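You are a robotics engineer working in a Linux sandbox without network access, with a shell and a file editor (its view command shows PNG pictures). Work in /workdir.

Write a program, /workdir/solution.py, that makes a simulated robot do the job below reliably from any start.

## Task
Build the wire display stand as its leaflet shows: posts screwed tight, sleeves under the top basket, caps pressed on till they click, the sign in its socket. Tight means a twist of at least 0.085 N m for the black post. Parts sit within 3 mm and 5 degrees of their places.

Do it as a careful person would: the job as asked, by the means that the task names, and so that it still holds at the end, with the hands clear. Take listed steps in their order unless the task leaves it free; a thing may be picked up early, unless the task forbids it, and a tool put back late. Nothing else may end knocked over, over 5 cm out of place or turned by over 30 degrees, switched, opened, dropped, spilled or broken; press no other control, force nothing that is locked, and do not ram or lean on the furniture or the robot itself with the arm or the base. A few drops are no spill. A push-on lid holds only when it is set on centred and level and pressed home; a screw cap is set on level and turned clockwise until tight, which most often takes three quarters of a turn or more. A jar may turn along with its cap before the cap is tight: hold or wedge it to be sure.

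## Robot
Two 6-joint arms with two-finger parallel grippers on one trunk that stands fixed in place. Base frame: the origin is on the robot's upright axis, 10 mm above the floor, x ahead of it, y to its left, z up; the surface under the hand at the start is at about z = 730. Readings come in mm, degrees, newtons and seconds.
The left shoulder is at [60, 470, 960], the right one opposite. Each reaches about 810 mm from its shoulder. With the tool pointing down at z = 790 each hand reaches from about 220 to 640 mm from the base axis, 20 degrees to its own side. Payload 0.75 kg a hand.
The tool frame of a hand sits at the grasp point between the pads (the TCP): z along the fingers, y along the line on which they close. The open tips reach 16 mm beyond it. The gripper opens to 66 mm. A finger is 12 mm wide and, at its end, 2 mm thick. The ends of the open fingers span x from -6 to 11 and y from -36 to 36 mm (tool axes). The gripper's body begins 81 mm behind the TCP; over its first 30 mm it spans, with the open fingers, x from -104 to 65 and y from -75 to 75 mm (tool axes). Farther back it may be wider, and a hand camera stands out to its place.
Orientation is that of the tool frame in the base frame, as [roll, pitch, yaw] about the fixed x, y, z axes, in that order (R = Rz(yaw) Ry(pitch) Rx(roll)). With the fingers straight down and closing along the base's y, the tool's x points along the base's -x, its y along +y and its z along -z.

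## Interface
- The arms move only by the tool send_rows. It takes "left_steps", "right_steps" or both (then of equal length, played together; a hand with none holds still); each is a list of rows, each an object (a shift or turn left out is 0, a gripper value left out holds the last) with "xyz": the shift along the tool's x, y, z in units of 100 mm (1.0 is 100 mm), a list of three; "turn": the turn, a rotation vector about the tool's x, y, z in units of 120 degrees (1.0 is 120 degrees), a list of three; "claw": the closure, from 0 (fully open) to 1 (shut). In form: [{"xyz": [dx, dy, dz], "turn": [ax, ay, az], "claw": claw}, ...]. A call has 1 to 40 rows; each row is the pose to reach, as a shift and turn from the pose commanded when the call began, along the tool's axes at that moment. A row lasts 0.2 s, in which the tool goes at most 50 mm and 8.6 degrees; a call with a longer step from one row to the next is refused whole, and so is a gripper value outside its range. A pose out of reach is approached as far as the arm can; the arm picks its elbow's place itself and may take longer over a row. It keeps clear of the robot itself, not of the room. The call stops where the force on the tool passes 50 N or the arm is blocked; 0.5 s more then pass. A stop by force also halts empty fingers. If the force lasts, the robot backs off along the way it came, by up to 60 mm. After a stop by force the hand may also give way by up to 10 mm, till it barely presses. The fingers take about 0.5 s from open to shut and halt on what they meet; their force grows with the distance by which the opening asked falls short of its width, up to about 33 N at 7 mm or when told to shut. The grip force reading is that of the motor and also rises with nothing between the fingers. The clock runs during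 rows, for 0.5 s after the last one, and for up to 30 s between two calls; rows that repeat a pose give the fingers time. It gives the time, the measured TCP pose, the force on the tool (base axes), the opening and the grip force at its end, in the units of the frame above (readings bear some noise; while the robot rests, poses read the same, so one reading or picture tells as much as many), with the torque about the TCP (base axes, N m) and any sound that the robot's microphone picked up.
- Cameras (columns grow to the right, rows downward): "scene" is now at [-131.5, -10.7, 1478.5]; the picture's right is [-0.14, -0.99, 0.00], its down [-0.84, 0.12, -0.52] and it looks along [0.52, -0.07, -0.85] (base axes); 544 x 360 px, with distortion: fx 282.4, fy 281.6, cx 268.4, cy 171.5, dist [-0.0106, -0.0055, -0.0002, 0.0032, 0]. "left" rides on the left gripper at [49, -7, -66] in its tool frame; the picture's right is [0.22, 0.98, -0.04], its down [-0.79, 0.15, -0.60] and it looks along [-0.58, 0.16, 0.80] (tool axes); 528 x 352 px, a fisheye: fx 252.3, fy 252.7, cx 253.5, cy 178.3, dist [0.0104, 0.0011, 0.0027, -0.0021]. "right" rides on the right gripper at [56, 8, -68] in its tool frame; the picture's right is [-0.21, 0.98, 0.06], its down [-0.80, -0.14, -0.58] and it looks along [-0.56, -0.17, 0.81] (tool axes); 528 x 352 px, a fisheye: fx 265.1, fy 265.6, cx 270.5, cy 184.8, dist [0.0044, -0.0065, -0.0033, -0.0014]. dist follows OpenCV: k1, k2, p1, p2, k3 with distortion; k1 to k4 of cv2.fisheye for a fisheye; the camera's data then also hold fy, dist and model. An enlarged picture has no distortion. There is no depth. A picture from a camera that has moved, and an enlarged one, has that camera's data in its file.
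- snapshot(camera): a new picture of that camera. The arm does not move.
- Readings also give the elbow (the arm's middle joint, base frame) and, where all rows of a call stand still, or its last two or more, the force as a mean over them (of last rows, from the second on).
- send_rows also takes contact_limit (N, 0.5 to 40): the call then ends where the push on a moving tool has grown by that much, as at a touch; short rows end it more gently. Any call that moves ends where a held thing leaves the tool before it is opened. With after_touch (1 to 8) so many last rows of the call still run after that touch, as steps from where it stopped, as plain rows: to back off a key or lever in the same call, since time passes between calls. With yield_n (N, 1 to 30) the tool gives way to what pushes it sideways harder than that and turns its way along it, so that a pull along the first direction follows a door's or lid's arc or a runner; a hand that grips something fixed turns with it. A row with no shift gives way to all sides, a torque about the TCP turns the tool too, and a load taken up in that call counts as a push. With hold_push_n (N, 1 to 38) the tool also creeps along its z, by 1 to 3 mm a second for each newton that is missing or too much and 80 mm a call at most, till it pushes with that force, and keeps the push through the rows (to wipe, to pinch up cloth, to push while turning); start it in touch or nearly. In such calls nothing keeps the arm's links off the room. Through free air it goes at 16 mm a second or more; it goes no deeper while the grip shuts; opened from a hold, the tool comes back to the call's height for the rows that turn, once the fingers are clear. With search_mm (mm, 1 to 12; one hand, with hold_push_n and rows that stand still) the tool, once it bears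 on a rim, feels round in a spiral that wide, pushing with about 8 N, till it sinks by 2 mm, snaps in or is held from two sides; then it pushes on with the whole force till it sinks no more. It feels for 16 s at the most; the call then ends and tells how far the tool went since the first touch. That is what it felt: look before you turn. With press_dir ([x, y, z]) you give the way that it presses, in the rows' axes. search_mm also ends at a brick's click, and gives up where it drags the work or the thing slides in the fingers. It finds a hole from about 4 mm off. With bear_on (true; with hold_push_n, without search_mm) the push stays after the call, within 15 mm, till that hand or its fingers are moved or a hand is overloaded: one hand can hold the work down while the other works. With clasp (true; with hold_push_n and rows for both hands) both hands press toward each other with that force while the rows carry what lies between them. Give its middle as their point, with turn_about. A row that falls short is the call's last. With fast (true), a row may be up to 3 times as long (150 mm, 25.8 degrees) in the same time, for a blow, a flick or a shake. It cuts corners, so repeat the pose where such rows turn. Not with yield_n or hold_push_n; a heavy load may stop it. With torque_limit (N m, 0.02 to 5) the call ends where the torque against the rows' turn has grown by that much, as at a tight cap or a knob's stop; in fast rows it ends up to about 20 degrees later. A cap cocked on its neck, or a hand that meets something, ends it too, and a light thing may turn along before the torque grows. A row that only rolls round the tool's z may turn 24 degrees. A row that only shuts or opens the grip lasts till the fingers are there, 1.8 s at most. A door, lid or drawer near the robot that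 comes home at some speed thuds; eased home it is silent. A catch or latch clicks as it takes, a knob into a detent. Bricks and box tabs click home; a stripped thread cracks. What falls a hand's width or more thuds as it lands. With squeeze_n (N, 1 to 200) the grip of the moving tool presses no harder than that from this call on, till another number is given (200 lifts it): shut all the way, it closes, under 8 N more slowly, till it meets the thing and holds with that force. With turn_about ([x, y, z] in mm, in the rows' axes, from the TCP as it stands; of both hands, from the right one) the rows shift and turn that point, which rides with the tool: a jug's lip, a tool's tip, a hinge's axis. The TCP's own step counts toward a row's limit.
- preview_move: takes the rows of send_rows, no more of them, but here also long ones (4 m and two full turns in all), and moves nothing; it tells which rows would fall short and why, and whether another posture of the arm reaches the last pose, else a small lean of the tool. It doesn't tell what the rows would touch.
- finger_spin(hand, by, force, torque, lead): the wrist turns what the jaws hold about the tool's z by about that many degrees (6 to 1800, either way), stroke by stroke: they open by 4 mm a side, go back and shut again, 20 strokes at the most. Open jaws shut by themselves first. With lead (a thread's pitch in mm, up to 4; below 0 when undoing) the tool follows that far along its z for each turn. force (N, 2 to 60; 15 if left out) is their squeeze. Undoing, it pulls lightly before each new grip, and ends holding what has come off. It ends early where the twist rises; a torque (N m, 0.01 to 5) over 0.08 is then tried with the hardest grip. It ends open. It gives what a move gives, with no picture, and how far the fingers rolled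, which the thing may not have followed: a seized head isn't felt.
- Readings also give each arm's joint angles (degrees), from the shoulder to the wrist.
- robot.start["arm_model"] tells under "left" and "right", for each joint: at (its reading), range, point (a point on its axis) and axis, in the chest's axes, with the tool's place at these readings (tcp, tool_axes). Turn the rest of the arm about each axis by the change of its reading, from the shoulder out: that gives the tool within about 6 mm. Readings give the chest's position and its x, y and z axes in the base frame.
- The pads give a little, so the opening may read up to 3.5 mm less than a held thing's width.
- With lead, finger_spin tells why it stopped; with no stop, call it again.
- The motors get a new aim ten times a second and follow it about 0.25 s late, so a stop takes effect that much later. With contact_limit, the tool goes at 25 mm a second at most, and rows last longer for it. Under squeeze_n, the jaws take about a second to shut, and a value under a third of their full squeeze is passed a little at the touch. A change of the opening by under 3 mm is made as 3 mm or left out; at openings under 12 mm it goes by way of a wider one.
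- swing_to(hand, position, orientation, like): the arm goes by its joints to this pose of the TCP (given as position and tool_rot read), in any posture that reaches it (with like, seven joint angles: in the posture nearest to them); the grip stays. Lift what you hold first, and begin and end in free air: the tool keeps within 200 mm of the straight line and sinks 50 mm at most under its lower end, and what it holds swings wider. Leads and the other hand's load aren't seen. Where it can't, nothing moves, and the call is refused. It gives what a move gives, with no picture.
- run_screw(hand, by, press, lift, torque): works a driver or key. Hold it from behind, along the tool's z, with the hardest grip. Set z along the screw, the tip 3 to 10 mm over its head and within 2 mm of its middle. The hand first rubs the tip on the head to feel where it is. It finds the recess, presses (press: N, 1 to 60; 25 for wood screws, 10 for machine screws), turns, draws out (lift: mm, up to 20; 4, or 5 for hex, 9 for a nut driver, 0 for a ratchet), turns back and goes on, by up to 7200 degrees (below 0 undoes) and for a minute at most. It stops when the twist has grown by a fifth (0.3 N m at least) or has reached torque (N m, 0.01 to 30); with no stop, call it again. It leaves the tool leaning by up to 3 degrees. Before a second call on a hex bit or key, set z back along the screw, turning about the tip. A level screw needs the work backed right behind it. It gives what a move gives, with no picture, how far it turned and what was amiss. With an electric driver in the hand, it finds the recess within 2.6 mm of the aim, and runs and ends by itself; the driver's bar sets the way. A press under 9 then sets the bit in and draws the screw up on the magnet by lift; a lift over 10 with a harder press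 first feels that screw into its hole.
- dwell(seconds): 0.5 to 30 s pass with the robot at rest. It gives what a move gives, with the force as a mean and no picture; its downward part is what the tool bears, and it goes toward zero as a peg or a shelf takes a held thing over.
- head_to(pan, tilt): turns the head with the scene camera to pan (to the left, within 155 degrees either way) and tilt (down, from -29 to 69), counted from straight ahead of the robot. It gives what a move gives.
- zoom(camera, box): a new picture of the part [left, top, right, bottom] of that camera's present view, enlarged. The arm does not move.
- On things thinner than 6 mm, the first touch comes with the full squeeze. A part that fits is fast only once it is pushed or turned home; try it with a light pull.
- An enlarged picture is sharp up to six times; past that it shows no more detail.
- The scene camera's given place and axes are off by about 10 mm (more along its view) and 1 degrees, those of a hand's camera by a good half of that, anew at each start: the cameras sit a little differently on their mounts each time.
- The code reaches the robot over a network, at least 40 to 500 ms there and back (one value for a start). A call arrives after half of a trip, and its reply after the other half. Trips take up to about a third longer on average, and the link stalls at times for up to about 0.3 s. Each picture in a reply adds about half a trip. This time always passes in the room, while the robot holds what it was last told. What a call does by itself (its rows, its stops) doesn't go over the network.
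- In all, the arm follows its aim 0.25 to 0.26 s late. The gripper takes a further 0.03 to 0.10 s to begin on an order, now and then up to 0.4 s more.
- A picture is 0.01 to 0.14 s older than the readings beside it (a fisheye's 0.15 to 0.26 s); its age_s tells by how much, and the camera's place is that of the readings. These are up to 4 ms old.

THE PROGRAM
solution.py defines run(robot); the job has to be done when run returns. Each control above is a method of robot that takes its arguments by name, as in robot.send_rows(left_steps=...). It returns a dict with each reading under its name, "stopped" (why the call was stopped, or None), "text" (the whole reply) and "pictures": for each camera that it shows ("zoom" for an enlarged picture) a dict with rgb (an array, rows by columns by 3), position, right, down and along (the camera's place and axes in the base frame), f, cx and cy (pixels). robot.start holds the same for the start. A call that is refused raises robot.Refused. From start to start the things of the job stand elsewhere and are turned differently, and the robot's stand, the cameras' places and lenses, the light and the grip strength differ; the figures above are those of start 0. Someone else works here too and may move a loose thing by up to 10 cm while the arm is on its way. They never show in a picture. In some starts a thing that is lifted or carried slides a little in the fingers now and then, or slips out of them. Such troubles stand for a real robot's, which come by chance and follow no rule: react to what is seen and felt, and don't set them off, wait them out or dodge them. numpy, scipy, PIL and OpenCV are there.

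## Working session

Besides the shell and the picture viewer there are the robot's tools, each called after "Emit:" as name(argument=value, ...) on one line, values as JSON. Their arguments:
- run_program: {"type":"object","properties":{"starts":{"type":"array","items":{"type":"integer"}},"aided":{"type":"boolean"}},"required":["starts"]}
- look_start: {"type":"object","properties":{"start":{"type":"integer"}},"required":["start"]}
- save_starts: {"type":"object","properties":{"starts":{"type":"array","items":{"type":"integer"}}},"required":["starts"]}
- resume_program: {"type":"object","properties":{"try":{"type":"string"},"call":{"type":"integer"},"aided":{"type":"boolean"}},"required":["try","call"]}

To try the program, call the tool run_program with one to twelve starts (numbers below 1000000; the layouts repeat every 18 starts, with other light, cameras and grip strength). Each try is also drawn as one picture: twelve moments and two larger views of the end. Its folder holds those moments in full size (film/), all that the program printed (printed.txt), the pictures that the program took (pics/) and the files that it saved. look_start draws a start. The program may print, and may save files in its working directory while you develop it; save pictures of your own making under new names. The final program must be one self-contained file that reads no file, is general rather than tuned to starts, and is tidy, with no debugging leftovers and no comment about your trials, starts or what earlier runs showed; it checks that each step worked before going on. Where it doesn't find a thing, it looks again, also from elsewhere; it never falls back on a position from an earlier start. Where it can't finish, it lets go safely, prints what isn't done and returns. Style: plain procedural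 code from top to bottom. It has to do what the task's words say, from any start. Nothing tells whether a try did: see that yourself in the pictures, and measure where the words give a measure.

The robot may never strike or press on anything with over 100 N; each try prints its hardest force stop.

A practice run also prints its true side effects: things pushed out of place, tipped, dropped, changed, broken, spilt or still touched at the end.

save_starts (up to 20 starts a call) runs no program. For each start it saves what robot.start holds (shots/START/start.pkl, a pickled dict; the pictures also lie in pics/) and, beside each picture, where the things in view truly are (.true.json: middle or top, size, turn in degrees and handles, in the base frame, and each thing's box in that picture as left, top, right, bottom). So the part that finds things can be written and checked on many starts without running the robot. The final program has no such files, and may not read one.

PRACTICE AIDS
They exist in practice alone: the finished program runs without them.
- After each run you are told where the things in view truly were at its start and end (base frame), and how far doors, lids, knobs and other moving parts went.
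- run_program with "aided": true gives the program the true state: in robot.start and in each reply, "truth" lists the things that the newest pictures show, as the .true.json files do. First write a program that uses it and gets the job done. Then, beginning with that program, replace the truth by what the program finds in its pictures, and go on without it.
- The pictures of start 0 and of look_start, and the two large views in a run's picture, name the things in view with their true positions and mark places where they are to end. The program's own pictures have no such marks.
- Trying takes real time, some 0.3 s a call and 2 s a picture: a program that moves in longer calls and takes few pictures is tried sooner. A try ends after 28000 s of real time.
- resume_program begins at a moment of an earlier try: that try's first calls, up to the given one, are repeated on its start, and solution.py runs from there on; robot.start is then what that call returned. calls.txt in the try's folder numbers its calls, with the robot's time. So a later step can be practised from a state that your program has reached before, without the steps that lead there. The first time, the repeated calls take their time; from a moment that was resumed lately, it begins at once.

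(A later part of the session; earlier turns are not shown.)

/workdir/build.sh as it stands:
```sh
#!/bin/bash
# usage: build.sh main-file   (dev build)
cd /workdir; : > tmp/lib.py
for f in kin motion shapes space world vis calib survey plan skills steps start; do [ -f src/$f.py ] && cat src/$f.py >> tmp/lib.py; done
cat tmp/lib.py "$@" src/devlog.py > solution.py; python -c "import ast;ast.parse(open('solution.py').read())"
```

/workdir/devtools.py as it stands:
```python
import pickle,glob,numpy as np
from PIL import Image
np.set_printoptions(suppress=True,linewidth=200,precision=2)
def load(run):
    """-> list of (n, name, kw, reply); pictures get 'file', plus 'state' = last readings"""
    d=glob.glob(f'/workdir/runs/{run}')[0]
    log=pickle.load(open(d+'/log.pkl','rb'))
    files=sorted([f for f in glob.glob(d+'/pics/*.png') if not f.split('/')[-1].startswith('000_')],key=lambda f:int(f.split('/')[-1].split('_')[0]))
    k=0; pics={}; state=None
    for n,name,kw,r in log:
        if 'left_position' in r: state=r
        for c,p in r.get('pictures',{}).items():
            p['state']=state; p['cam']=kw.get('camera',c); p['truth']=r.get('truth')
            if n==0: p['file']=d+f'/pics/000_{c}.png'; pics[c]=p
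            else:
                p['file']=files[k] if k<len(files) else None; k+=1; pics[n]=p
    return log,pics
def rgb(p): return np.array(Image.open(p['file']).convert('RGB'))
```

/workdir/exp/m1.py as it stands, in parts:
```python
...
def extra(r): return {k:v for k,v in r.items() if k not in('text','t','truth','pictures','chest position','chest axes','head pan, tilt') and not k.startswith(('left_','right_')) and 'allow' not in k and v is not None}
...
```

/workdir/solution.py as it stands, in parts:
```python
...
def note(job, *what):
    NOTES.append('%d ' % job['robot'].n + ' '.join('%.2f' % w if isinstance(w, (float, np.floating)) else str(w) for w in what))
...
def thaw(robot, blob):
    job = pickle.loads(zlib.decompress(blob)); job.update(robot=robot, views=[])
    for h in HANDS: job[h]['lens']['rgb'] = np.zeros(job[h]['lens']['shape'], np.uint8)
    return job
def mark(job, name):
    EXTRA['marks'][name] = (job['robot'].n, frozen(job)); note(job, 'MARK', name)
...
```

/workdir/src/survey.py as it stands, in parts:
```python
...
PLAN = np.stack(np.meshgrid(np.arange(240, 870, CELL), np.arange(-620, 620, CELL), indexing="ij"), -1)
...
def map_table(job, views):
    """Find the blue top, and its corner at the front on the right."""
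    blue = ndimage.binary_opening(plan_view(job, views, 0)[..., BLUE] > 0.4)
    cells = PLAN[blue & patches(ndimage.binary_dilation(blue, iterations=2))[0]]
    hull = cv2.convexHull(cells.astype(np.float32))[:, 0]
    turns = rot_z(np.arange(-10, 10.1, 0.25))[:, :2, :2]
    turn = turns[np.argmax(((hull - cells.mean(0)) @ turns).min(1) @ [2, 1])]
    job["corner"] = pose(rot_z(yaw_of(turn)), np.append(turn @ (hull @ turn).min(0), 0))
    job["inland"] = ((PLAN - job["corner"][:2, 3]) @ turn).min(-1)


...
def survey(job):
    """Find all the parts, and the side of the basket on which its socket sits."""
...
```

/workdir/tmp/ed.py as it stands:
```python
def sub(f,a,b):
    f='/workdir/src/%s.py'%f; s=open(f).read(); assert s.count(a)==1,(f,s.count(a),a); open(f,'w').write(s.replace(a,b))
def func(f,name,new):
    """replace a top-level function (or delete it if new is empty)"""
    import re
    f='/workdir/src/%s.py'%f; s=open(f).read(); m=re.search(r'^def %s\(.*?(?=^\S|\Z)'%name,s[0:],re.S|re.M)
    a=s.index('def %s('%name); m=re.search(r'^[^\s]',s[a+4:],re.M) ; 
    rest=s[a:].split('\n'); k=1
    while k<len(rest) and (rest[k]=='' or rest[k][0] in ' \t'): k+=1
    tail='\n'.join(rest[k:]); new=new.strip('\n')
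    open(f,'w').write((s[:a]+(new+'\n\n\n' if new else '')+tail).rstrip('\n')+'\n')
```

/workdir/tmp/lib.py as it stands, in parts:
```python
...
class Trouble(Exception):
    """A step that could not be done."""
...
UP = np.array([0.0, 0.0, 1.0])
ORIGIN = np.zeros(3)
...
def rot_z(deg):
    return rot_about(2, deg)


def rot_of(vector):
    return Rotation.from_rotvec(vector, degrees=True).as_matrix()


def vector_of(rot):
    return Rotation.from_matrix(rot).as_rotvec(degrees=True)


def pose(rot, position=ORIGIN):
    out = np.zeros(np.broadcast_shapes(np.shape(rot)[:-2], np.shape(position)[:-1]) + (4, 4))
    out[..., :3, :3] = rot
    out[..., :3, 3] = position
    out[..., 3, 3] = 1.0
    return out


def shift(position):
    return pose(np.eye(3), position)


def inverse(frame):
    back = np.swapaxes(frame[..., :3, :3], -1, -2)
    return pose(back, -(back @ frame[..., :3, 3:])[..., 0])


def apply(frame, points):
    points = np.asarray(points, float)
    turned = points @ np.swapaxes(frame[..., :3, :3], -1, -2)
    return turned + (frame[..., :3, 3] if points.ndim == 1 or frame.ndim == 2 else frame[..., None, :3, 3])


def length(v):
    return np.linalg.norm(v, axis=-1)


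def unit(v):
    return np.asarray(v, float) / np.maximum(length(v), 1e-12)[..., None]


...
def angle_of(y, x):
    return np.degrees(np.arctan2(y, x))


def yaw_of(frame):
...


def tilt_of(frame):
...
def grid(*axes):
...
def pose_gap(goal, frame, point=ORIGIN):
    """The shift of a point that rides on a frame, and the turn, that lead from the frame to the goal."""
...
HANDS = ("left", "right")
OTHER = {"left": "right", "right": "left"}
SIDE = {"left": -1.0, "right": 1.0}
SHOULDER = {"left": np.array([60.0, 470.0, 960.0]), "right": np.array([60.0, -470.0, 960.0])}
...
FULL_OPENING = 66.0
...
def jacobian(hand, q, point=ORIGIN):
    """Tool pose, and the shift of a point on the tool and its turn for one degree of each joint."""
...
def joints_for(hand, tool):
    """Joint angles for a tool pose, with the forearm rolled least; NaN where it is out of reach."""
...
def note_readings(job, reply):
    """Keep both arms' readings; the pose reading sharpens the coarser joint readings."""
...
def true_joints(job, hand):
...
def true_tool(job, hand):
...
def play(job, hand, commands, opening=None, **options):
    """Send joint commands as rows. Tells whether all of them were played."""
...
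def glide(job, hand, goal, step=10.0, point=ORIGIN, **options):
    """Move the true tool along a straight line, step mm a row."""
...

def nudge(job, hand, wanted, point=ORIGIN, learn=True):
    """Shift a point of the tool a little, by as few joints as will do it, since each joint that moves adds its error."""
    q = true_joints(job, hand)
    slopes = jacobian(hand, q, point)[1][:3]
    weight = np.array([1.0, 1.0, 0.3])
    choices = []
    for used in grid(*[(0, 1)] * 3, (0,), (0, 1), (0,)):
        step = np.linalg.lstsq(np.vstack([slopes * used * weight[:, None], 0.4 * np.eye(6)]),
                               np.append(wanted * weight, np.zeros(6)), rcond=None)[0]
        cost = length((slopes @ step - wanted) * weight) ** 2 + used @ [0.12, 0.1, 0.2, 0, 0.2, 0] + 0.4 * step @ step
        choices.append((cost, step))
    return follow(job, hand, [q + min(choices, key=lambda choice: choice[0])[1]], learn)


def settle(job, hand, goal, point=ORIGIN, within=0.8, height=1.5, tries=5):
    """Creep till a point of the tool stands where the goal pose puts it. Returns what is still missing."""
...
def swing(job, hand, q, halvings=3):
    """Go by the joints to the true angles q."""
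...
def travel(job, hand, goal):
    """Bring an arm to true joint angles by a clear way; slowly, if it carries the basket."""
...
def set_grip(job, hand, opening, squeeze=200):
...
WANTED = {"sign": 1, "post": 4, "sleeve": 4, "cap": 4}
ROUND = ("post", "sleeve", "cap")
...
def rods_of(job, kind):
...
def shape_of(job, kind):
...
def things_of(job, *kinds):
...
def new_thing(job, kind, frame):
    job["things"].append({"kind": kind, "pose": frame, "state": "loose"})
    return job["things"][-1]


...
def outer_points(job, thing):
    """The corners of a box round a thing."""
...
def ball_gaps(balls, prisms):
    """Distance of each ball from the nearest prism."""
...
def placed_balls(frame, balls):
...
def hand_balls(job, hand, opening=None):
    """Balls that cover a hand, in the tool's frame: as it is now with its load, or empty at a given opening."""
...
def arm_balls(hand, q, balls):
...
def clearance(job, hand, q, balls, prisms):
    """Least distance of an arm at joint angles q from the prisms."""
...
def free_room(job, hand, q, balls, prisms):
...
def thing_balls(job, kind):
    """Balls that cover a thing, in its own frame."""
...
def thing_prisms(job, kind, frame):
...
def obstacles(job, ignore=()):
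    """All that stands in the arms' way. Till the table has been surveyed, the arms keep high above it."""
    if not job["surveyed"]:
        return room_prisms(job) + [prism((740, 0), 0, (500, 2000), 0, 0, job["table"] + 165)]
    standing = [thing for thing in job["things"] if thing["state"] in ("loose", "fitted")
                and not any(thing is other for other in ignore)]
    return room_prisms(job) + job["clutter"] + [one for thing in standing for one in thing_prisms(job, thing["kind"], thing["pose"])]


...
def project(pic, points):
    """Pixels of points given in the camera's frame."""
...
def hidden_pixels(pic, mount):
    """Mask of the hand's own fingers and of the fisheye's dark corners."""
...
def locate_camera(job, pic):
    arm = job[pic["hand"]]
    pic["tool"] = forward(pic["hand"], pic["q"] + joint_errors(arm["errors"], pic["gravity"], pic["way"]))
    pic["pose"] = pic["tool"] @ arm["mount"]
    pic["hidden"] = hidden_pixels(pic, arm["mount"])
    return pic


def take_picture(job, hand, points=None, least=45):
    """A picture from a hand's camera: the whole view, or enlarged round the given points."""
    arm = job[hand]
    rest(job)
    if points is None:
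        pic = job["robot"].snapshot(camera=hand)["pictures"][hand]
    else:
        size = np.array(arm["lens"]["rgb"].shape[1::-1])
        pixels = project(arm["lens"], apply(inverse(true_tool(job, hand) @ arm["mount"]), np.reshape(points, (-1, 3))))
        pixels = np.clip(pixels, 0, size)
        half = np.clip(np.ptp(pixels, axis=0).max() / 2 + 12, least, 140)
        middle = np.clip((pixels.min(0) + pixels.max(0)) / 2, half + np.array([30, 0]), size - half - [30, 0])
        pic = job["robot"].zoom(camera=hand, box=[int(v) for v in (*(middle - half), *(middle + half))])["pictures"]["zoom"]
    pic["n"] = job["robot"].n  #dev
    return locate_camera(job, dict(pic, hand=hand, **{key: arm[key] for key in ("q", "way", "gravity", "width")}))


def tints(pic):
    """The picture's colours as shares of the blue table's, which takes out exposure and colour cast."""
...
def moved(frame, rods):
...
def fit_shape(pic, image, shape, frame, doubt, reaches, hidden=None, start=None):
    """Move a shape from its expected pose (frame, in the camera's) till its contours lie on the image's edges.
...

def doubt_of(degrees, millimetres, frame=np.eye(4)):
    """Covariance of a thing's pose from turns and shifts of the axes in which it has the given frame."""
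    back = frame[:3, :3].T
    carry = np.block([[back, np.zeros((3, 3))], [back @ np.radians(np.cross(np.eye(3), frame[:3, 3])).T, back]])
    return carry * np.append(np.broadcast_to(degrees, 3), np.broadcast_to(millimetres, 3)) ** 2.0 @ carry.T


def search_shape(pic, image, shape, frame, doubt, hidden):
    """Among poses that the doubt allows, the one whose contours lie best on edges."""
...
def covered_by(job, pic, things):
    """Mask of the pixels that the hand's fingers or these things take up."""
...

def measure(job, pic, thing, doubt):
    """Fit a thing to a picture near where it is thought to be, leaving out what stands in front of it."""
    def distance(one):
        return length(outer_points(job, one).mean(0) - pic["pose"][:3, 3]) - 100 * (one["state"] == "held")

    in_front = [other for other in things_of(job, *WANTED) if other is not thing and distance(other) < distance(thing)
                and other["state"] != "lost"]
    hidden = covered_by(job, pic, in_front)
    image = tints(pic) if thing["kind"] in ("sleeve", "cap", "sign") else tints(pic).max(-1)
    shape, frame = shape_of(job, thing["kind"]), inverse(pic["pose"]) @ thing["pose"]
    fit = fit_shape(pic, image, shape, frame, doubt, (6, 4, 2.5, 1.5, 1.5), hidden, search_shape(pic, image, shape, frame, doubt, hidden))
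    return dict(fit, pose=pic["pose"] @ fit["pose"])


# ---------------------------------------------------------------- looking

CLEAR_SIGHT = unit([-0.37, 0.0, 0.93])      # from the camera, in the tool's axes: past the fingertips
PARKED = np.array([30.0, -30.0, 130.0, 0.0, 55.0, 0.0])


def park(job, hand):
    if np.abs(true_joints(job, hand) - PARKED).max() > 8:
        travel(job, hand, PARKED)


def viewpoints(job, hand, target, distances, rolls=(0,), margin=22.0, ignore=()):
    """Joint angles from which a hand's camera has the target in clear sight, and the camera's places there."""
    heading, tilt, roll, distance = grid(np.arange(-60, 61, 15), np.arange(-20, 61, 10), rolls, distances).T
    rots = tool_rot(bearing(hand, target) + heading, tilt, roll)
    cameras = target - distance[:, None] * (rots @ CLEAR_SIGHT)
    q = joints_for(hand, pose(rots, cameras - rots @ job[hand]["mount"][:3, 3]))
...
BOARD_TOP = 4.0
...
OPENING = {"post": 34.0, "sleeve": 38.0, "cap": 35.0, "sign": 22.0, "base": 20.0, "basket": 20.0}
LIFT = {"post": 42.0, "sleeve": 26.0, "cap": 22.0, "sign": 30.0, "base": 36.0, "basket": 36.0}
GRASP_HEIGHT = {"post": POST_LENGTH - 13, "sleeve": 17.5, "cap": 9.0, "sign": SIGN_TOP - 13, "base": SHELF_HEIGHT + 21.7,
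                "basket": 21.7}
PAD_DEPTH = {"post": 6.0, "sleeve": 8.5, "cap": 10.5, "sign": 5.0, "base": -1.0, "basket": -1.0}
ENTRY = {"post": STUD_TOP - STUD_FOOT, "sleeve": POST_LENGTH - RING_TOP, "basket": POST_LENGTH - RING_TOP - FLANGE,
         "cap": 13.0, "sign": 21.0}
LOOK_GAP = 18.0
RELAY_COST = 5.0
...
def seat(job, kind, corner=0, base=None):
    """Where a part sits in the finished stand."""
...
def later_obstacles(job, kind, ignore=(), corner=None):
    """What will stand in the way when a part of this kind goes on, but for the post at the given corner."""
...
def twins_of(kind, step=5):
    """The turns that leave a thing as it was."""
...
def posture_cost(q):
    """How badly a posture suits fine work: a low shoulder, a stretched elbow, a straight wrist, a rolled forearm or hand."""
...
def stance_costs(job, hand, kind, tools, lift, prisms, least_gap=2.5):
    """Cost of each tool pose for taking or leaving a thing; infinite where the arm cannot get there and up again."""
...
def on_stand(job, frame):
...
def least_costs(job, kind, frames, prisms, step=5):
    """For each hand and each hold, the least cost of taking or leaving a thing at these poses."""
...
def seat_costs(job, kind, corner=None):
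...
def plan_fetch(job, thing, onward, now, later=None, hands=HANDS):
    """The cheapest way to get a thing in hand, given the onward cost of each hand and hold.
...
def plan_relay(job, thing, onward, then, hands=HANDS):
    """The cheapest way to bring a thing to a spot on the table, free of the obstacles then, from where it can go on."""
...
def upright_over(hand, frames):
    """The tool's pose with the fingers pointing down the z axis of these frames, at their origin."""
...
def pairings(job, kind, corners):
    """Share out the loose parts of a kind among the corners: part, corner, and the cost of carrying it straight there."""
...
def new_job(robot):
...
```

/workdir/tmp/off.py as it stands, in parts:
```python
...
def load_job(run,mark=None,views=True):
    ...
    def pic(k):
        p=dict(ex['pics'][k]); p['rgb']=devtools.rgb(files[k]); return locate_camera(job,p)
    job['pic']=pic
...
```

```bash
cd /workdir && cat > src/skills.py <<'E'


# ---------------------------------------------------------------- measuring things close to the hands

def set_pose(job, thing, frame):
    """Note a thing's new pose; the parts that are on the base go along with it."""
    if thing is job["base"]:
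        for part in job["things"]:
            if part["state"] in ("placed", "fitted") and part is not thing:
                part["pose"] = frame @ inverse(thing["pose"]) @ part["pose"]
        if thing["state"] == "fitted":
            job["work"] = frame
    thing["pose"] = frame


def unsettle(thing, degrees, millimetres, about=None):
    """Allow for a thing having turned and shifted a little, in its own axes or in the given ones."""
    thing["doubt"] = thing["doubt"] + doubt_of(degrees, millimetres, np.eye(4) if about is None else inverse(about) @ thing["pose"])


def observe(job, pics, things):
    """Fit things to pictures; all cameras but the first may be a little off. Tells which things were seen."""
    cameras = [np.linalg.inv(doubt_of(0.25, 1.2)) * (1 if j else 1e4) for j in range(len(pics))]
    for thing in things:
        unsettle(thing, 0.08, 0.15 if thing["state"] == "held" else 0.5, pics[0]["tool"])
    normal = block_diag(*[np.linalg.inv(thing["doubt"]) for thing in things], *cameras)
    pull, seen = np.zeros(len(normal)), np.zeros(len(things), bool)
    for j, pic in enumerate(pics):
        for i, thing in enumerate(things):
            frame = inverse(pic["pose"]) @ thing["pose"]
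            fit = measure(job, pic, thing, thing["doubt"] + (j > 0) * doubt_of(0.25, 1.2, frame))
            change = inverse(thing["pose"]) @ fit["pose"]
            note(job, "  fit", pic["n"], thing["kind"], fit["share"], int(fit["count"]), vector_of(change[:3, :3]), change[:3, 3])  #dev
            if fit["share"] > 0.42 and fit["count"] > 20:
                slopes = np.zeros((6, len(normal)))
                slopes[:, 6 * i:][:, :6], slopes[:, 6 * (len(things) + j):][:, :6] = np.eye(6), -motion_in(frame)
                told = np.linalg.inv(4 * np.linalg.inv(fit["told"] + 1e-4 * np.eye(6)) + doubt_of(0.03, 0.1))
                normal += slopes.T @ told @ slopes
                error = np.append(vector_of(change[:3, :3]), change[:3, 3])
                pull += slopes.T @ told @ error
                seen[i] = True
    doubt = np.linalg.inv(normal)
    for i, (thing, step) in enumerate(zip(things, (doubt @ pull).reshape(-1, 6))):
        set_pose(job, thing, thing["pose"] @ pose(rot_of(step[:3]), step[3:]))
        thing["doubt"] = doubt[6 * i:, 6 * i:][:6, :6]
        for hand in HANDS:
            if job[hand]["load"] is thing:
                thing["held"] = inverse(true_tool(job, hand)) @ thing["pose"]
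    return seen


def look(job, hands, things, points):
    """Measure things in new pictures, enlarged round the given points."""
    pics = [take_picture(job, hand, points) for hand in hands]
    for hand in HANDS:
        if job[hand]["load"]:
            job[hand]["load"]["pose"] = true_tool(job, hand) @ job[hand]["load"]["held"]
    return observe(job, pics, things)


def around(frame, *half):
    return apply(frame, grid(*[(-size, size) for size in half]))


# ---------------------------------------------------------------- taking things and setting them down

THICKNESS = {"post": 15.9, "sleeve": 21.2, "cap": 21.6, "sign": 3.8, "base": 3.6, "basket": 3.6}


def pads_of(kind):
    return np.array([2.5, 0.0, PAD_DEPTH[kind]])


def check_grip(job, hand):
    thing, width = job[hand]["load"], job[hand]["width"]
    expected = THICKNESS[thing["kind"]] * job["scale"]
    if not max(expected - 4, 1.0) < width < expected + 3:
        raise Trouble("the %s hand does not hold the %s as it should (%.1f mm)" % (hand, thing["kind"], width))


def slide_to(job, hand, tool, step=5.0):
    if not glide(job, hand, tool, step):
        raise Trouble("the %s hand was stopped" % hand)


def pose_above(job, hand, tool, least):
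    """The tool's pose lifted as far as is easy, and at least by the given height if the arm can."""
    tools = shift(np.outer(least + np.array([30, 20, 10, 0, -5, -10]), UP)) @ tool
    q = joints_for(hand, tools)
    if np.isnan(q).all():
        raise Trouble("the %s hand cannot reach far enough" % hand)
    easy = (q[:, 2] > 30) & (clearance(job, hand, q, hand_balls(job, hand), obstacles(job)) > 6)
    return tools[np.argmax((easy | (np.arange(6) > 2)) & ~np.isnan(q[:, 0]))]


def come_above(job, hand, tool, least):
    travel(job, hand, joints_for(hand, pose_above(job, hand, tool, least)))


def rise(job, hand, least):
    """Lift a hand straight up from its work, leaning it a little if it must."""
    tool = true_tool(job, hand)
    try:
        goal = pose_above(job, hand, tool, least)
    except Trouble:
        goal = shift(least * UP) @ tool
    slide_to(job, hand, goal, 6.0)


def close_in(job, hand, thing, tool, lift):
    """Bring open fingers down round a thing, looking on the way. Returns the tool's pose, fitted to the thing."""
    pads = pads_of(thing["kind"])
    spot, yaw = apply(inverse(thing["pose"]) @ tool, pads), yaw_of(thing["pose"])
    come_above(job, hand, tool, lift)
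    for height in (0.9 * LIFT[thing["kind"]], 0.0):
        if not look(job, [hand], [thing], outer_points(job, thing))[0]:
            raise Trouble("the %s is not where it was" % thing["kind"])
        turn = rot_z(0.0 if thing["kind"] in ROUND else yaw_of(thing["pose"]) - yaw)
        goal = pose(turn @ tool[:3, :3], apply(thing["pose"], spot)) @ shift(-pads)
        if height:
            slide_to(job, hand, shift(height * UP) @ goal)
    settle(job, hand, shift(0.85 * LIFT[thing["kind"]] * UP) @ goal, pads, 2.0, 5.0)
    slide_to(job, hand, goal, 4.0)
    gap = settle(job, hand, goal, pads, 1.2)
    note(job, "close in", thing["kind"], gap)  #dev
    if length(gap) > 3.5:
        raise Trouble("the %s hand does not get round the %s" % (hand, thing["kind"]))
    return goal


def grip(job, hand, thing, goal):
    """Shut the fingers on a thing, and note how it should now lie between them."""
    pads = pads_of(thing["kind"])
    off = (apply(inverse(true_tool(job, hand)) @ goal, pads) - pads) * [1, 0, 1]
    set_grip(job, hand, 0.0)
    thing.update(state="held", held=shift(off) @ inverse(goal) @ thing["pose"])
    thing["doubt"] = doubt_of((1.0, 2.0, 1.0), (1.2, 0.7, 1.2), shift(-pads) @ thing["held"])
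    job[hand]["load"] = thing
    note(job, "grip", hand, thing["kind"], job[hand]["width"], off)  #dev
    check_grip(job, hand)


def take(job, hand, thing, tool):
    kind = thing["kind"]
    lift = ENTRY[kind] + LOOK_GAP if on_stand(job, thing["pose"]) else LIFT[kind]
    park(job, OTHER[hand])
    set_grip(job, hand, OPENING[kind])
    unsettle(thing, (2.5, 2.5, 1.5) if kind in WANTED else (0.5, 0.5, 1.0), (3, 3, 1.5))
    grip(job, hand, thing, close_in(job, hand, thing, tool, lift))
    rise(job, hand, lift)
    check_grip(job, hand)


def let_go(job, hand, state):
    thing = job[hand]["load"]
    thing.update(state=state, pose=true_tool(job, hand) @ thing["held"])
    job[hand]["load"] = None
    set_grip(job, hand, OPENING[thing["kind"]])


def pass_on(job, plan):
    """Hand the load to the other hand, if the plan says so. Returns the hand that then holds it."""
    giver = plan["hand"]
    if plan["giver"] is None:
        return giver
    taker, thing = OTHER[giver], job[giver]["load"]
    kind = thing["kind"]
    park(job, taker)
    set_grip(job, taker, OPENING[kind])
    travel(job, giver, joints_for(giver, plan["giver"]))
    settle(job, giver, plan["giver"], within=2.0, height=2.0)
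    check_grip(job, giver)
    thing["pose"] = plan["giver"] @ thing["held"]
    unsettle(thing, 2.5, 2.0, plan["giver"])
    goal = close_in(job, taker, thing, plan["taker"], LIFT[kind])
    if set_grip(job, taker, 0.0) < 1.0:
        raise Trouble("the %s hand missed the %s" % (taker, kind))
    let_go(job, giver, "held")
    grip(job, taker, thing, goal)
    slide_to(job, giver, shift(LIFT[kind] * UP) @ true_tool(job, giver))
    check_grip(job, taker)
    return taker


def stance_for(job, hand, frame, lift, prisms):
    """The twin of a pose in which the hand can best leave its load."""
    thing = job[hand]["load"]
    twins = frame @ twins_of(thing["kind"])
    costs = stance_costs(job, hand, thing["kind"], twins @ inverse(thing["held"]), lift - 8, prisms, -3.0)
    if costs.min() == np.inf:
        raise Trouble("the %s hand cannot set the %s down as it holds it" % (hand, thing["kind"]))
    return twins[costs.argmin()]


def put(job, hand, spot):
    """Set the load down on the table and see where it stands."""
    thing = job[hand]["load"]
    kind = thing["kind"]
    park(job, OTHER[hand])
    if kind in ROUND:
        look(job, [hand], [thing], outer_points(job, dict(thing, pose=true_tool(job, hand) @ thing["held"])))
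    spot = stance_for(job, hand, spot, LIFT[kind], obstacles(job))
    tool = spot @ inverse(thing["held"])
    come_above(job, hand, tool, LIFT[kind])
    check_grip(job, hand)
    slide_to(job, hand, shift(16 * UP) @ tool)
    settle(job, hand, shift(15 * UP) @ tool, within=2.0, height=4.0)
    glide(job, hand, shift(-1.5 * UP) @ tool, 2.5, learn=False)
    let_go(job, hand, "loose")
    rise(job, hand, LIFT[kind])
    thing.update(pose=spot, doubt=doubt_of((1.0, 1.0, 2.0), (3, 3, 1.5)))
    if not look(job, [hand], [thing], outer_points(job, thing))[0]:
        raise Trouble("the %s does not stand where it was put" % kind)


# ---------------------------------------------------------------- putting parts on the stand

PROBE = {"post": 6.0, "sleeve": 6.0, "cap": 5.0, "basket": 8.0, "sign": 5.0}
SEARCH_STEP = {"post": 1.2, "sleeve": 1.0, "cap": 0.8, "basket": 1.5, "sign": 0.4}
JOINT_STIFFNESS = np.array([43.0, 265.0, 227.0, 78.0, 37.0, 10.4])


def watch(job, hand, target, distances):
    """Bring a hand's camera to see the other hand's work from the side. Tells whether it found a place."""
    set_grip(job, hand, FULL_OPENING)
    q, cameras = viewpoints(job, hand, target, distances, (-60, -30, 0, 30, 60), 18.0, job["things"])
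    if not len(q):
        return False
    worker = OTHER[hand]
    sight = np.linspace(target + 22 * unit(cameras - target), cameras, 24, axis=1)
    balls = placed_balls(true_tool(job, worker), hand_balls(job, worker, job[worker]["width"]))
    blocked = np.minimum((length(sight[:, :, None] - balls[:, :3]) - balls[:, 3]).min((1, 2)),
                         ball_gaps(np.insert(sight[:, 2:], 3, 0.0, axis=-1), obstacles(job)).min(-1))
    ways = unit(cameras - target)
    own_way = unit(apply(true_tool(job, worker) @ job[worker]["mount"], ORIGIN) - target)
    cost = (length(cameras - target) / 80 + np.maximum(14 - blocked, 0) / 4 + 2 * (ways @ own_way) ** 2
            + 6 * (ways[:, 2] - 0.6) ** 2 + posture_cost(q) / 4)
    travel(job, hand, q[cost.argmin()])
    return True


def insert(job, hand, corner=0):
    """Lower the load onto its seat: line it up by sight, feel whether it sinks, and try close by till it does."""
    thing, base = job[hand]["load"], job["base"]
    kind = thing["kind"]
    entry = ENTRY[kind] * job["scale"]
    park(job, OTHER[hand])
    look(job, [hand], [thing], outer_points(job, dict(thing, pose=true_tool(job, hand) @ thing["held"])))
    prisms = obstacles(job) if kind == "post" else later_obstacles(job, kind, (), corner if kind in ROUND else None)
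    place = inverse(base["pose"]) @ stance_for(job, hand, seat(job, kind, corner), entry + LOOK_GAP, prisms)

    def tool_at(gap, aside=(0, 0)):
        return base["pose"] @ shift([*aside, entry + gap]) @ place @ inverse(thing["held"])

    def offset():
        return apply(inverse(base["pose"]) @ true_tool(job, hand) @ thing["held"], ORIGIN) - place[:3, 3] - entry * UP

    def see():
        size = {"basket": (120, 70, 25), "sign": (45, 10, 40), "post": (25, 25, 60)}.get(kind, (18, 18, 45))
        return look(job, eyes, [thing, base], around(base["pose"] @ place @ shift(entry * UP), *size)).all()

    eyes = [hand]
    come_above(job, hand, tool_at(0), LOOK_GAP)
    unsettle(base, (0.2, 0.2, 0.7), (2, 2, 1))
    for attempt in range(14):
        check_grip(job, hand)
        if len(eyes) == 1 and (attempt > 1 or kind not in ROUND):
            distances = (260, 300, 340) if kind == "basket" else (130, 160, 200, 250, 300)
            eyes += [OTHER[hand]] * watch(job, OTHER[hand], apply(base["pose"] @ place, entry * UP), distances)
        for gap in (LOOK_GAP - 3, 3.5)[attempt > 0:]:
            if not see():
                raise Trouble("the %s or the stand is not to be seen where it should be" % kind)
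            aside = SEARCH_STEP[kind] * np.sqrt(max(attempt - 2, 0)) * rot_z(137.5 * attempt)[:2, 0]
            glide(job, hand, tool_at(gap, aside), 3.0, thing["held"][:3, 3])
        if kind not in ROUND:
            see()
        mouth = thing["held"][:3, 3]
        settle(job, hand, tool_at(3, aside), mouth, 0.5 * SEARCH_STEP[kind], 1.5, 8)
        before = offset()  #dev
        nudge(job, hand, pose_gap(tool_at(-PROBE[kind], aside), true_tool(job, hand), mouth)[:3], mouth, False, 4)
        note(job, "probe", kind, attempt, before, offset(), job[hand]["force"])  #dev
        unsettle(thing, (0.3, 1.5, 0.3), (0.4, 0.1, 0.4), true_tool(job, hand) @ shift(pads_of(kind)))
        if offset()[2] < -0.5 * PROBE[kind]:
            see()
            note(job, "seen", offset())  #dev
            if offset()[2] < -0.5 * PROBE[kind] and length(offset()[:2]) < 5:
                break
        glide(job, hand, shift((10 - offset()[2]) * UP) @ true_tool(job, hand), 4.0, learn=False)
    else:
        raise Trouble("the %s does not go onto its seat" % kind)
    if kind not in ("post", "cap"):
        glide(job, hand, tool_at(-entry - 1, offset()[:2]), 2.5, thing["held"][:3, 3], learn=False)
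        note(job, "down", offset(), job[hand]["force"])  #dev
        see()  #dev
    let_go(job, hand, "placed")
    thing["corner"] = corner
    rise(job, hand, max(LIFT[kind] - 14, entry) + 10)
    thing["doubt"] = doubt_of(1.5, (1.0, 1.0, 2.0))
    unsettle(base, (0.1, 0.1, 0.5), (1.5, 1.5, 0.5))
    if not see():
        raise Trouble("the %s is not to be seen on its seat" % kind)
    note(job, "placed", kind, seat_error(job, thing))  #dev


def seat_error(job, thing):
    """How far a part stands beside and above its seat, and how far it leans."""
    frame = inverse(seat(job, thing["kind"], thing["corner"])) @ thing["pose"]
    return np.array([length(frame[:2, 3]), frame[2, 3], tilt_of(frame)])


def nearer_hand(job, corner):
    hand = HANDS[np.argmin([length(seat(job, "cap", corner)[:3, 3] - SHOULDER[hand]) for hand in HANDS])]
    park(job, OTHER[hand])
    return hand


def roll(job, hand, degrees, step, **options):
    """Turn the hand about its fingers, clockwise as it looks. Tells whether it went all the way."""
    turns = np.linspace(0, SIDE[hand] * degrees, 1 + int(np.ceil(abs(degrees) / step + 1e-9)))[1:]
    return play(job, hand, job[hand]["aim"] + np.outer(turns, np.eye(6)[5]), **options)


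def screw_in(job, post):
    """Turn a post down its stud, stroke by stroke, till it takes well over the twist that is asked."""
    hand, base = nearer_hand(job, post["corner"]), job["base"]
    pads = UP * PAD_DEPTH["post"]

    def grasp():
        return upright_over(hand, seat(job, "post", post["corner"]) @ shift(UP * (GRASP_HEIGHT["post"] * job["scale"] + 2))) @ shift(-pads)

    set_grip(job, hand, 30.0)
    come_above(job, hand, grasp(), 30.0)
    for stroke in range(10):
        unsettle(base, (0.1, 0.1, 1.0), (1.5, 1.5, 0.7), post["pose"])
        if not look(job, [hand], [base], outer_points(job, base))[0] and not stroke:
            raise Trouble("the stand is not where it was")
        if not stroke:
            settle(job, hand, shift(27 * UP) @ grasp(), pads, 2.5, 5.0)
            slide_to(job, hand, grasp(), 4.0)
        roll(job, hand, -138 - SIDE[hand] * job[hand]["q"][5], 22.0)
        gap = settle(job, hand, pose(true_tool(job, hand)[:3, :3], grasp()[:3, 3]), within=1.0, height=2.0)
        if not 0.7 < set_grip(job, hand, 0.0) / THICKNESS["post"] / job["scale"] < 1.15:
            raise Trouble("the post is not between the fingers")
        free = roll(job, hand, 270, 6.9, torque_limit=0.08)
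        twists = [job[hand]["torque"][2]]
        for _ in range(0 if free else 5):
            roll(job, hand, 2.5, 1.0)
            twists.append(job[hand]["torque"][2])
            if min(twists[-2:]) > 0.17:
                break
        note(job, "stroke", stroke, gap, free, job[hand]["q"][5], np.array(twists), pose_gap(grasp(), true_tool(job, hand))[:3])  #dev
        set_grip(job, hand, 28.0)
        if not free and np.sort(twists)[-2] > 0.14:
            break
    else:
        raise Trouble("the post does not get tight")
    rise(job, hand, 30.0)
    unsettle(base, (0.1, 0.1, 2.5), (1.5, 1.5, 0.5), post["pose"])
    post.update(pose=seat(job, "post", post["corner"]) @ shift(UP), doubt=doubt_of(0.5, (1.5, 1.5, 2.0)))
    roll(job, hand, -SIDE[hand] * job[hand]["q"][5] + 0.1, 22.0)
    seen = look(job, [hand], [post, base], around(post["pose"] @ shift(45 * UP), 30, 30, 100))
    note(job, "screwed", seen, seat_error(job, post))  #dev


def press_home(job, cap):
    """Press a cap with the shut fingertips, harder and harder, till it clicks."""
    hand, base = nearer_hand(job, cap["corner"]), job["base"]
    tips = np.array([2.5, 0.0, 16.0])

    def tool_at(gap):
        upright = pose(base["pose"][:3, :3], apply(cap["pose"], UP * (16 * job["scale"] + gap)))
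        return upright_over(hand, upright) @ shift(-tips)

    come_above(job, hand, tool_at(0), 14.0)
    unsettle(base, (0.1, 0.1, 0.5), (1.5, 1.5, 1.0))
    unsettle(cap, 0.5, 1.2)
    if not look(job, [hand], [cap, base], around(cap["pose"], 35, 35, 35))[0]:
        raise Trouble("the cap is not on its post")
    set_grip(job, hand, 0.0)
    slide_to(job, hand, tool_at(4), 3.0)
    settle(job, hand, tool_at(3), tips, 1.0)
    glide(job, hand, tool_at(-1), 1.5, tips, learn=False)
    touch = job[hand]["aim"]
    per_newton = np.degrees(np.degrees(jacobian(hand, true_joints(job, hand), tips)[1][2]) / -1000 / JOINT_STIFFNESS)
    for force in (4, 8, 13, 18, 24, 30, 36, 42):
        done = play(job, hand, np.linspace(job[hand]["aim"], touch + force * per_newton, 4)[1:])
        clicked = "click" in job[hand]["told"]
        note(job, "press", force, pose_gap(true_tool(job, hand), tool_at(0), tips)[:3], job[hand]["force"], clicked)  #dev
        if clicked or not done:
            break
    play(job, hand, np.linspace(job[hand]["aim"], touch, 6)[1:])
    rise(job, hand, 25.0)
    set_grip(job, hand, OPENING["cap"])
    cap.update(pose=seat(job, "cap", cap["corner"]) @ shift(UP), doubt=doubt_of(1.0, (1.5, 1.5, 3.0)))
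    seen = look(job, [hand], [cap, base], around(cap["pose"], 35, 35, 35))
    note(job, "pressed", seen, seat_error(job, cap))  #dev
E
cat > src/steps.py <<'E'


# ---------------------------------------------------------------- the steps of the job

CORNER_ORDER = (0, 3, 1, 2)


def relay(job, thing, plan):
    take(job, plan["hand"], thing, plan["tool"])
    put(job, pass_on(job, plan), plan["spot"])


def lay_out_parts(job):
    """Move the small parts that lie where the stand is to be, or that could not be carried to it from where they are."""
    for kind in ("sleeve", "cap"):
        for part, corner, cost in pairings(job, kind, CORNER_ORDER):
            in_the_way = ball_gaps(placed_balls(part["pose"], thing_balls(job, kind)), thing_prisms(job, "basket", job["work"])).min() < 8
            if in_the_way or cost > 1.5 * RELAY_COST:
                plan = plan_relay(job, part, seat_costs(job, kind, corner), obstacles(job, [part]))
                note(job, "lay out", kind, corner, cost, in_the_way, plan["cost"])  #dev
                if plan["cost"] < (np.inf if in_the_way else cost - 2):
                    relay(job, part, plan)


def bring_base(job):
    """Bring the base within the hands' reach; the basket, which lies there, is put aside."""
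    base, basket = job["base"], job["basket"]
    fixed = obstacles(job, [base, basket])
    moving = plan_fetch(job, base, least_costs(job, "base", job["work"], fixed), fixed)
    aside = plan_relay(job, basket, seat_costs(job, "basket"), fixed + thing_prisms(job, "base", job["work"]), [OTHER[moving["hand"]]])
    if moving["cost"] + aside["cost"] == np.inf:
        raise Trouble("base and basket cannot change places")
    take(job, aside["hand"], basket, aside["tool"])
    relay(job, base, dict(moving, spot=job["work"]))
    base["state"] = "fitted"
    set_pose(job, base, base["pose"] @ pose(rot_z(180.0 * (yaw_of(base["pose"]) > 0))))
    put(job, pass_on(job, aside), aside["spot"])


def fetch(job, kind, corner):
    """Get a part for this corner in hand, by way of a spot on the table if need be. Returns the hand."""
    if kind in ROUND:
        done = [part["corner"] for part in things_of(job, kind) if part["state"] == "fitted"]
        thing = next(part for part, k, _ in pairings(job, kind, [k for k in CORNER_ORDER if k not in done]) if k == corner)
    else:
        thing = things_of(job, kind)[0]
    onward = seat_costs(job, kind, corner if kind in ROUND else None)
    for _ in range(3):
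        now = obstacles(job, [thing])
        plan = plan_fetch(job, thing, onward, now, None if kind in ROUND else now)
        note(job, "fetch", kind, corner, plan["hand"], plan["cost"], 180 - tilt_of(plan["tool"]))  #dev
        if plan["cost"] < np.inf:
            take(job, plan["hand"], thing, plan["tool"])
            return pass_on(job, plan)
        plan = plan_relay(job, thing, onward, now)
        if plan["cost"] == np.inf:
            break
        relay(job, thing, plan)
    raise Trouble("no hand can bring the %s to the stand" % kind)


def fit_part(job, kind, corner=0):
    hand = fetch(job, kind, corner)
    thing = job[hand]["load"]
    mark(job, "has %s%d" % (kind, corner))  #dev
    insert(job, hand, corner)
    mark(job, "on %s%d" % (kind, corner))  #dev
    if kind == "post":
        screw_in(job, thing)
    if kind == "cap":
        press_home(job, thing)
    thing.update(state="fitted", pose=seat(job, kind, corner))
E
cd tmp; python - <<'E'
from ed import *
func('vis','doubt_of','''
def motion_in(frame):
    """The matrix that carries a small turn and shift over into the axes of the given frame."""
    back = frame[:3, :3].T
    return np.block([[back, np.zeros((3, 3))], [back @ np.radians(np.cross(np.eye(3), frame[:3, 3])).T, back]])


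def doubt_of(degrees, millimetres, frame=np.eye(4)):
    """Covariance of a thing's pose from turns and shifts of the axes in which it has the given frame."""
    return motion_in(frame) * np.append(np.broadcast_to(degrees, 3), np.broadcast_to(millimetres, 3)) ** 2.0 @ motion_in(frame).T
''')
func('vis','measure','''
def measure(job, pic, thing, doubt):
    """Fit a thing to a picture near where it is thought to be, leaving out what stands in front of it.

    The base is fitted together with the black parts that are fast on it.
    """
    def distance(one):
        return length(outer_points(job, one).mean(0) - pic["pose"][:3, 3]) - 100 * (one["state"] == "held")

    rods, lines = shape_of(job, thing["kind"])
    joined = [part for part in things_of(job, "post", "basket") if part["state"] == "fitted" and thing is job["base"]]
    for part in joined:
        rods = np.vstack([rods, moved(inverse(thing["pose"]) @ part["pose"], rods_of(job, part["kind"]))])
    in_front = [other for other in things_of(job, *WANTED) if not any(other is one for one in joined + [thing])
                and other["state"] != "lost" and distance(other) < distance(thing) + 150 * (thing["kind"] not in WANTED)]
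    hidden = covered_by(job, pic, in_front)
    image = tints(pic) if thing["kind"] in ("sleeve", "cap", "sign") else tints(pic).max(-1)
    frame = inverse(pic["pose"]) @ thing["pose"]
    start = search_shape(pic, image, (rods, lines), frame, doubt, hidden)
    fit = fit_shape(pic, image, (rods, lines), frame, doubt, (6, 4, 2.5, 1.5, 1.5), hidden, start)
    return dict(fit, pose=pic["pose"] @ fit["pose"])
''')
sub('vis','''    pic["hidden"] = hidden_pixels(pic, arm["mount"])
''','''    pic["hidden"] = hidden_pixels(pic, arm["mount"])
    for ball in placed_balls(inverse(pic["pose"]), pic["other arm"]):
        if ball[2] > 1.5 * ball[3]:
            pixels = project(pic, ball[:3] + 1.15 * ball[3] * unit(grid(*[(-1, 0, 1)] * 3)))
            cv2.fillConvexPoly(pic["hidden"], cv2.convexHull(np.round(pixels).astype(np.int32)), 255)
''')
sub('vis','''    pic["n"] = job["robot"].n  #dev
''','''    pic["n"] = job["robot"].n  #dev
    other = OTHER[hand]
    pic["other arm"] = arm_balls(other, true_joints(job, other), hand_balls(job, other, job[other]["width"]))
''')
sub('shapes','"state": "loose"})','"state": "loose", "doubt": doubt_of(0.3, 1.0)})')
sub('world','thing["state"] in ("loose", "fitted")','thing["state"] in ("loose", "placed", "fitted")')
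sub('motion','def nudge(job, hand, wanted, point=ORIGIN, learn=True):','def nudge(job, hand, wanted, point=ORIGIN, learn=True, rows=1):')
sub('motion','[q + min(choices, key=lambda choice: choice[0])[1]], learn)','np.linspace(q, q + min(choices, key=lambda choice: choice[0])[1], rows + 1)[1:], learn)')
func('calib','park','''
def park(job, hand):
    """Draw an arm back from the table, rolling the hand if its load needs the room."""
    now = true_joints(job, hand)
    if np.abs(now - PARKED)[:5].max() > 8:
        q = PARKED + np.outer(np.arange(-120, 121, 30), np.eye(6)[5])
        room = np.minimum(free_room(job, hand, q, hand_balls(job, hand), obstacles(job)), 60)
        ahead = arm_balls(hand, q, hand_balls(job, hand))[..., 0].max(-1) * bool(job[hand]["load"])
        travel(job, hand, q[np.argmax(room - np.abs(q[:, 5]) / 10 - ahead / 10)])
''')
E
cd ..; cat > exp/main.py <<'E'


STEPS = ([("cal", calibrate), ("survey", survey), ("place", choose_work_place), ("layout", lay_out_parts), ("base", bring_base)]
         + [("%s%d" % (kind, corner), lambda job, kind=kind, corner=corner: fit_part(job, kind, corner))
            for kind in ("post", "sleeve", "basket", "cap", "sign") for corner in (CORNER_ORDER if kind in ROUND else (0,))])


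def run(robot):
    names = [name for name, _ in STEPS]; first = 0
    if RESUME:
        key = min(RESUME, key=lambda k: abs(k[0] - robot.start["t"]) + np.abs(np.array(k[1:]) - (list(robot.start["left_position"]) + list(robot.start["right_position"]))).sum())
        name, blob = RESUME[key]
        job = thaw(robot, base64.b64decode(blob)); note_readings(job, robot.start)
        for t in job["things"]: t.setdefault("doubt", doubt_of(0.3, 1.0))
        if "board" not in job:
            b = [p for p in job['clutter'] if abs(p[-1] - job['table'] - BOARD_TOP) < .01][0]; job['board'] = pose(rot_z(angle_of(b[3], b[2])), [b[0], b[1], 0]), np.array(b[4:6])
        first = names.index(name) + 1
    else:
        job = new_job(robot)
        for hand in HANDS:
            swing(job, hand, PARKED)
    for name, step in STEPS[first:names.index(LAST) + 1]:
        step(job); mark(job, name)
E
cat > mk.py <<'E'
"""mk.py LAST [run:mark ...]  -> builds solution.py (dev) and prints the resume arguments"""
import sys,pickle,base64,subprocess,re
last=sys.argv[1]; R={}
for a in sys.argv[2:]:
    run,m=a.split(':'); n,blob=pickle.load(open(f'runs/{run}/extra.pkl','rb'))['marks'][m]
    log=pickle.load(open(f'runs/{run}/log.pkl','rb')); r=[x[3] for x in log if x[0]<=n and 'left_position' in x[3]][-1]
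    total=max(int(l.split()[0].rstrip('.:')) for l in open(f'runs/{run}/calls.txt') if re.match(r'\s*\d+',l))
    R[(r['t'],*r['left_position'],*r['right_position'])]=(m,base64.b64encode(blob).decode())
    print(run,'call',total-log[-1][0]+n)
open('tmp/cfg.py','w').write('\nLAST = %r\nRESUME = %r\n'%(last,R))
subprocess.run(['./build.sh','tmp/cfg.py','exp/main.py'])
E
head -3 runs/022_start10/calls.txt | cut -c1-150; tail -2 runs/022_start10/calls.txt | cut -c1-150; python mk.py sign0 022_start10:survey 022_start16:survey 022_start11:survey 022_start17:survey; ls -la solution.py; python -m pyflakes tmp/lib.py 2>&1 | head
```

```text
1 2.0 s swing_to
2 4.0 s swing_to
3 6.1 s swing_to
162 190.2 s dwell
163 190.3 s snapshot
022_start10 call 163
022_start16 call 132
022_start11 call 139
022_start17 call 194
-rw-r--r-- 1 agent agent 3466039 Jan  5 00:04 solution.py
python3.13: No module named pyflakes
```

```bash
cd /workdir/tmp && python - <<'E'
from ed import *
sub('survey','''    job["inland"] = ((PLAN - job["corner"][:2, 3]) @ turn).min(-1)
''','''

def inland(job):
    """How far each cell of the plan lies from the table's front and right edges."""
    return ((PLAN - job["corner"][:2, 3]) @ job["corner"][:2, :2]).min(-1)
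''')
s=open('/workdir/src/survey.py').read().replace('job["inland"]','inland(job)'); open('/workdir/src/survey.py','w').write(s)
s=open('/workdir/mk.py').read().replace("    R[(r","    import zlib; j=pickle.loads(zlib.decompress(blob)); j.pop('inland',0); blob=zlib.compress(pickle.dumps(j))\n    R[(r"); open('/workdir/mk.py','w').write(s)
s=open('off.py').read().replace("p=dict(ex['pics'][k]);","p=dict(ex['pics'][k]); p.setdefault('other arm',np.zeros((0,4)));"); open('off.py','w').write(s)
E
cd ..; python mk.py sign0 022_start10:survey 022_start16:survey 022_start11:survey 022_start17:survey; ls -la solution.py
```

```text
022_start10 call 163
022_start16 call 132
022_start11 call 139
022_start17 call 194
-rw-r--r-- 1 agent agent 126659 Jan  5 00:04 solution.py
```

Emit:
resume_program(try="022_start10", call=163, aided=true)

```text
start 10: the program ran to its end; ended at 240 s after 27 calls; force stops 1, the hardest at 50 N; side effects: rack base is still touched; rack basket is still touched; picture: runs/023_start10/film.png
truly, at the start (base frame, mm): stand base middle [595.0, 23.0, 770.0], turned -90.0 degrees; top basket middle [415.0, 7.0, 750.0], turned -85.0 degrees; price sign middle [561.0, -214.0, 779.0], turned -81.0 degrees; tapered sleeve middle [649.0, -133.0, 751.0], turned 158.0 degrees; tapered sleeve middle [674.0, -209.0, 751.0], turned -18.0 degrees; tapered sleeve middle [545.0, -306.0, 751.0], turned 118.0 degrees; tapered sleeve middle [482.0, -254.0, 754.0], turned 50.0 degrees; black post middle [462.0, 270.0, 815.0], turned 25.0 degrees; post cap middle [444.0, -229.0, 750.0], turned 56.0 degrees; black post middle [512.0, 250.0, 815.0], turned 102.0 degrees; post cap middle [347.0, -248.0, 746.0], turned 101.0 degrees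; black post middle [561.0, 230.0, 815.0], turned -110.0 degrees; post cap middle [483.0, -144.0, 746.0], turned 95.0 degrees; black post middle [611.0, 210.0, 815.0], turned 105.0 degrees; post cap middle [658.0, -256.0, 746.0], turned -144.0 degrees; post holder middle [536.0, 240.0, 753.0], turned -112.0 degrees
truly, at the end (base frame, mm): stand base middle [582.0, 27.0, 775.0], turned -90.0 degrees; top basket middle [216.0, -280.0, 981.0], turned -32.0 degrees; price sign middle [561.0, -214.0, 779.0], turned -81.0 degrees; tapered sleeve middle [649.0, -133.0, 751.0], turned 158.0 degrees; tapered sleeve middle [674.0, -209.0, 751.0], turned -18.0 degrees; tapered sleeve middle [545.0, -306.0, 751.0], turned 118.0 degrees; tapered sleeve middle [482.0, -254.0, 754.0], turned 50.0 degrees; black post middle [462.0, 270.0, 815.0], turned 25.0 degrees; post cap middle [444.0, -229.0, 750.0], turned 56.0 degrees; black post middle [512.0, 250.0, 815.0], turned 102.0 degrees; post cap middle [347.0, -248.0, 746.0], turned 101.0 degrees; black post middle [561.0, 230.0, 815.0], turned -110.0 degrees; post cap middle [483.0, -144.0, 746.0], turned 95.0 degrees; black post middle [611.0, 210.0, 815.0], turned 105.0 degrees; post cap middle [658.0, -256.0, 746.0], turned -144.0 degrees; post holder middle [536.0, 240.0, 753.0], turned -112.0 degrees
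e 368, in travel
    swing(job, hand, q)
    ~~~~~^^^^^^^^^^^^^^
  File "solution.py", line 357, in swing
    raise Trouble("the %s arm was stopped on its way: %s" % (hand, reply["stopped"]))
<run_path>.Trouble: the left arm was stopped on its way: stopped (left hand): the force on the tool passed its limit at 50 N (the readings are from after the stop); the commanded pose is now the measured one

real 46 s, cpu 5 s
```

```bash
cd /workdir && head -20 runs/023_start10/notes.txt | grep -v '^ \|Trace'; python tools_log.py 023_start10 1 30 | cut -c1-200 | tail -12; python - <<'E'
from PIL import Image
import glob
f=sorted(glob.glob('runs/023_start10/film/*'));print(f[-3:]); print(Image.open(f[-1]).size, Image.open('runs/023_start10/film.png').size)
E
```

```text
0 MARK place
0 MARK layout
6   fit 6 basket 0.61 565 [-0.19  0.   -0.13] [-0.1   1.1  -1.15]
9   fit 9 basket 0.61 553 [0.02 0.01 0.02] [-0.18  0.46  0.04]
10 close in basket [ 0.19 -1.18  0.25]
11 grip right basket 3.40 [-0.17 -0.   -0.21]
19   fit 19 base 0.55 461 [-0.8   0.11 -0.35] [ 0.28 -0.51  0.99]
22   fit 22 base 0.48 330 [-0.17 -0.02 -0.06] [ 0.53 -0.19  0.16]
24 close in base [ 0.04 -0.09  1.25]
25 grip left base 3.60 [-0.46 -0.   -1.17]
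14 swing_to {} t 221.3 r p[304.3,-329.8,1014.3] q[29.8,-29.8,130.3,0.0,54.6,-28.9] F[-0.6,-0.3,-3.6] M[-0.09,-0.38,0.03] w3.5 g32.7 {}
15 dwell {'seconds': 0.5} t 222.4 {}
16 send_rows {'left_steps': 1, 'squeeze_n': 200} t 223.7 l p[309.3,330.3,1017.5] q[31.3,-29.2,129.4,-3.7,54.7,-1.9] F[4.5,-2.0,-0.3] M[-0.09,-0.02,-0.03] w20.2 g0.1 {}
17 swing_to {} t 226.2 l p[595.7,123.6,845.6] q[37.5,56.0,43.3,-16.5,64.2,38.6] F[-11.0,8.4,0.6] M[-0.15,-0.04,-0.07] w20.2 g0.1 {}
18 dwell {'seconds': 0.5} t 227.4 {}
20 send_rows {'left_steps': 7} t 229.7 l p[595.4,123.4,811.7] q[37.5,58.3,45.5,-17.1,60.0,39.8] F[1.1,-1.5,3.5] M[0.08,0.19,0.1] w20.2 g0.0 {}
21 dwell {'seconds': 0.5} t 230.9 {}
23 send_rows {'left_steps': 1} t 232.1 l p[594.8,122.1,811.6] q[37.6,58.3,45.5,-17.1,59.9,39.8] F[-4.6,2.6,-0.5] M[-0.05,-0.04,0.03] w20.2 g0.1 {}
24 send_rows {'left_steps': 8} t 234.3 l p[596.0,121.0,779.9] q[37.6,61.8,44.5,-17.5,57.7,40.6] F[-9.4,7.2,2.6] M[0.04,0.21,0.06] w20.2 g0.1 {}
25 send_rows {'left_steps': 1, 'squeeze_n': 200} t 235.4 l p[597.3,120.5,780.0] q[37.6,61.9,44.5,-17.5,57.2,40.5] F[1.6,-2.9,3.2] M[0.2,0.45,0.03] w3.6 g33.1 {}
26 send_rows {'left_steps': 12} t 238.5 l p[588.2,128.0,794.3] q[37.6,61.5,41.8,-16.4,64.8,38.3] F[30.6,-24.4,-21.8] M[0.06,-0.36,0.06] w3.6 g33.3 {}
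27 swing_to {} t 239.5 l p[583.9,126.7,787.9] q[37.8,61.5,42.8,-16.3,64.2,39.1] F[-7.7,5.2,-2.7] M[-0.06,0.0,0.02] w3.6 g33.1 {'stopped': 'stopped (left hand): the force on the tool passed its limit a
['runs/023_start10/film/09_176s.png', 'runs/023_start10/film/10_209s.png', 'runs/023_start10/film/11_240s.png']
(640, 400) (1280, 1000)
```

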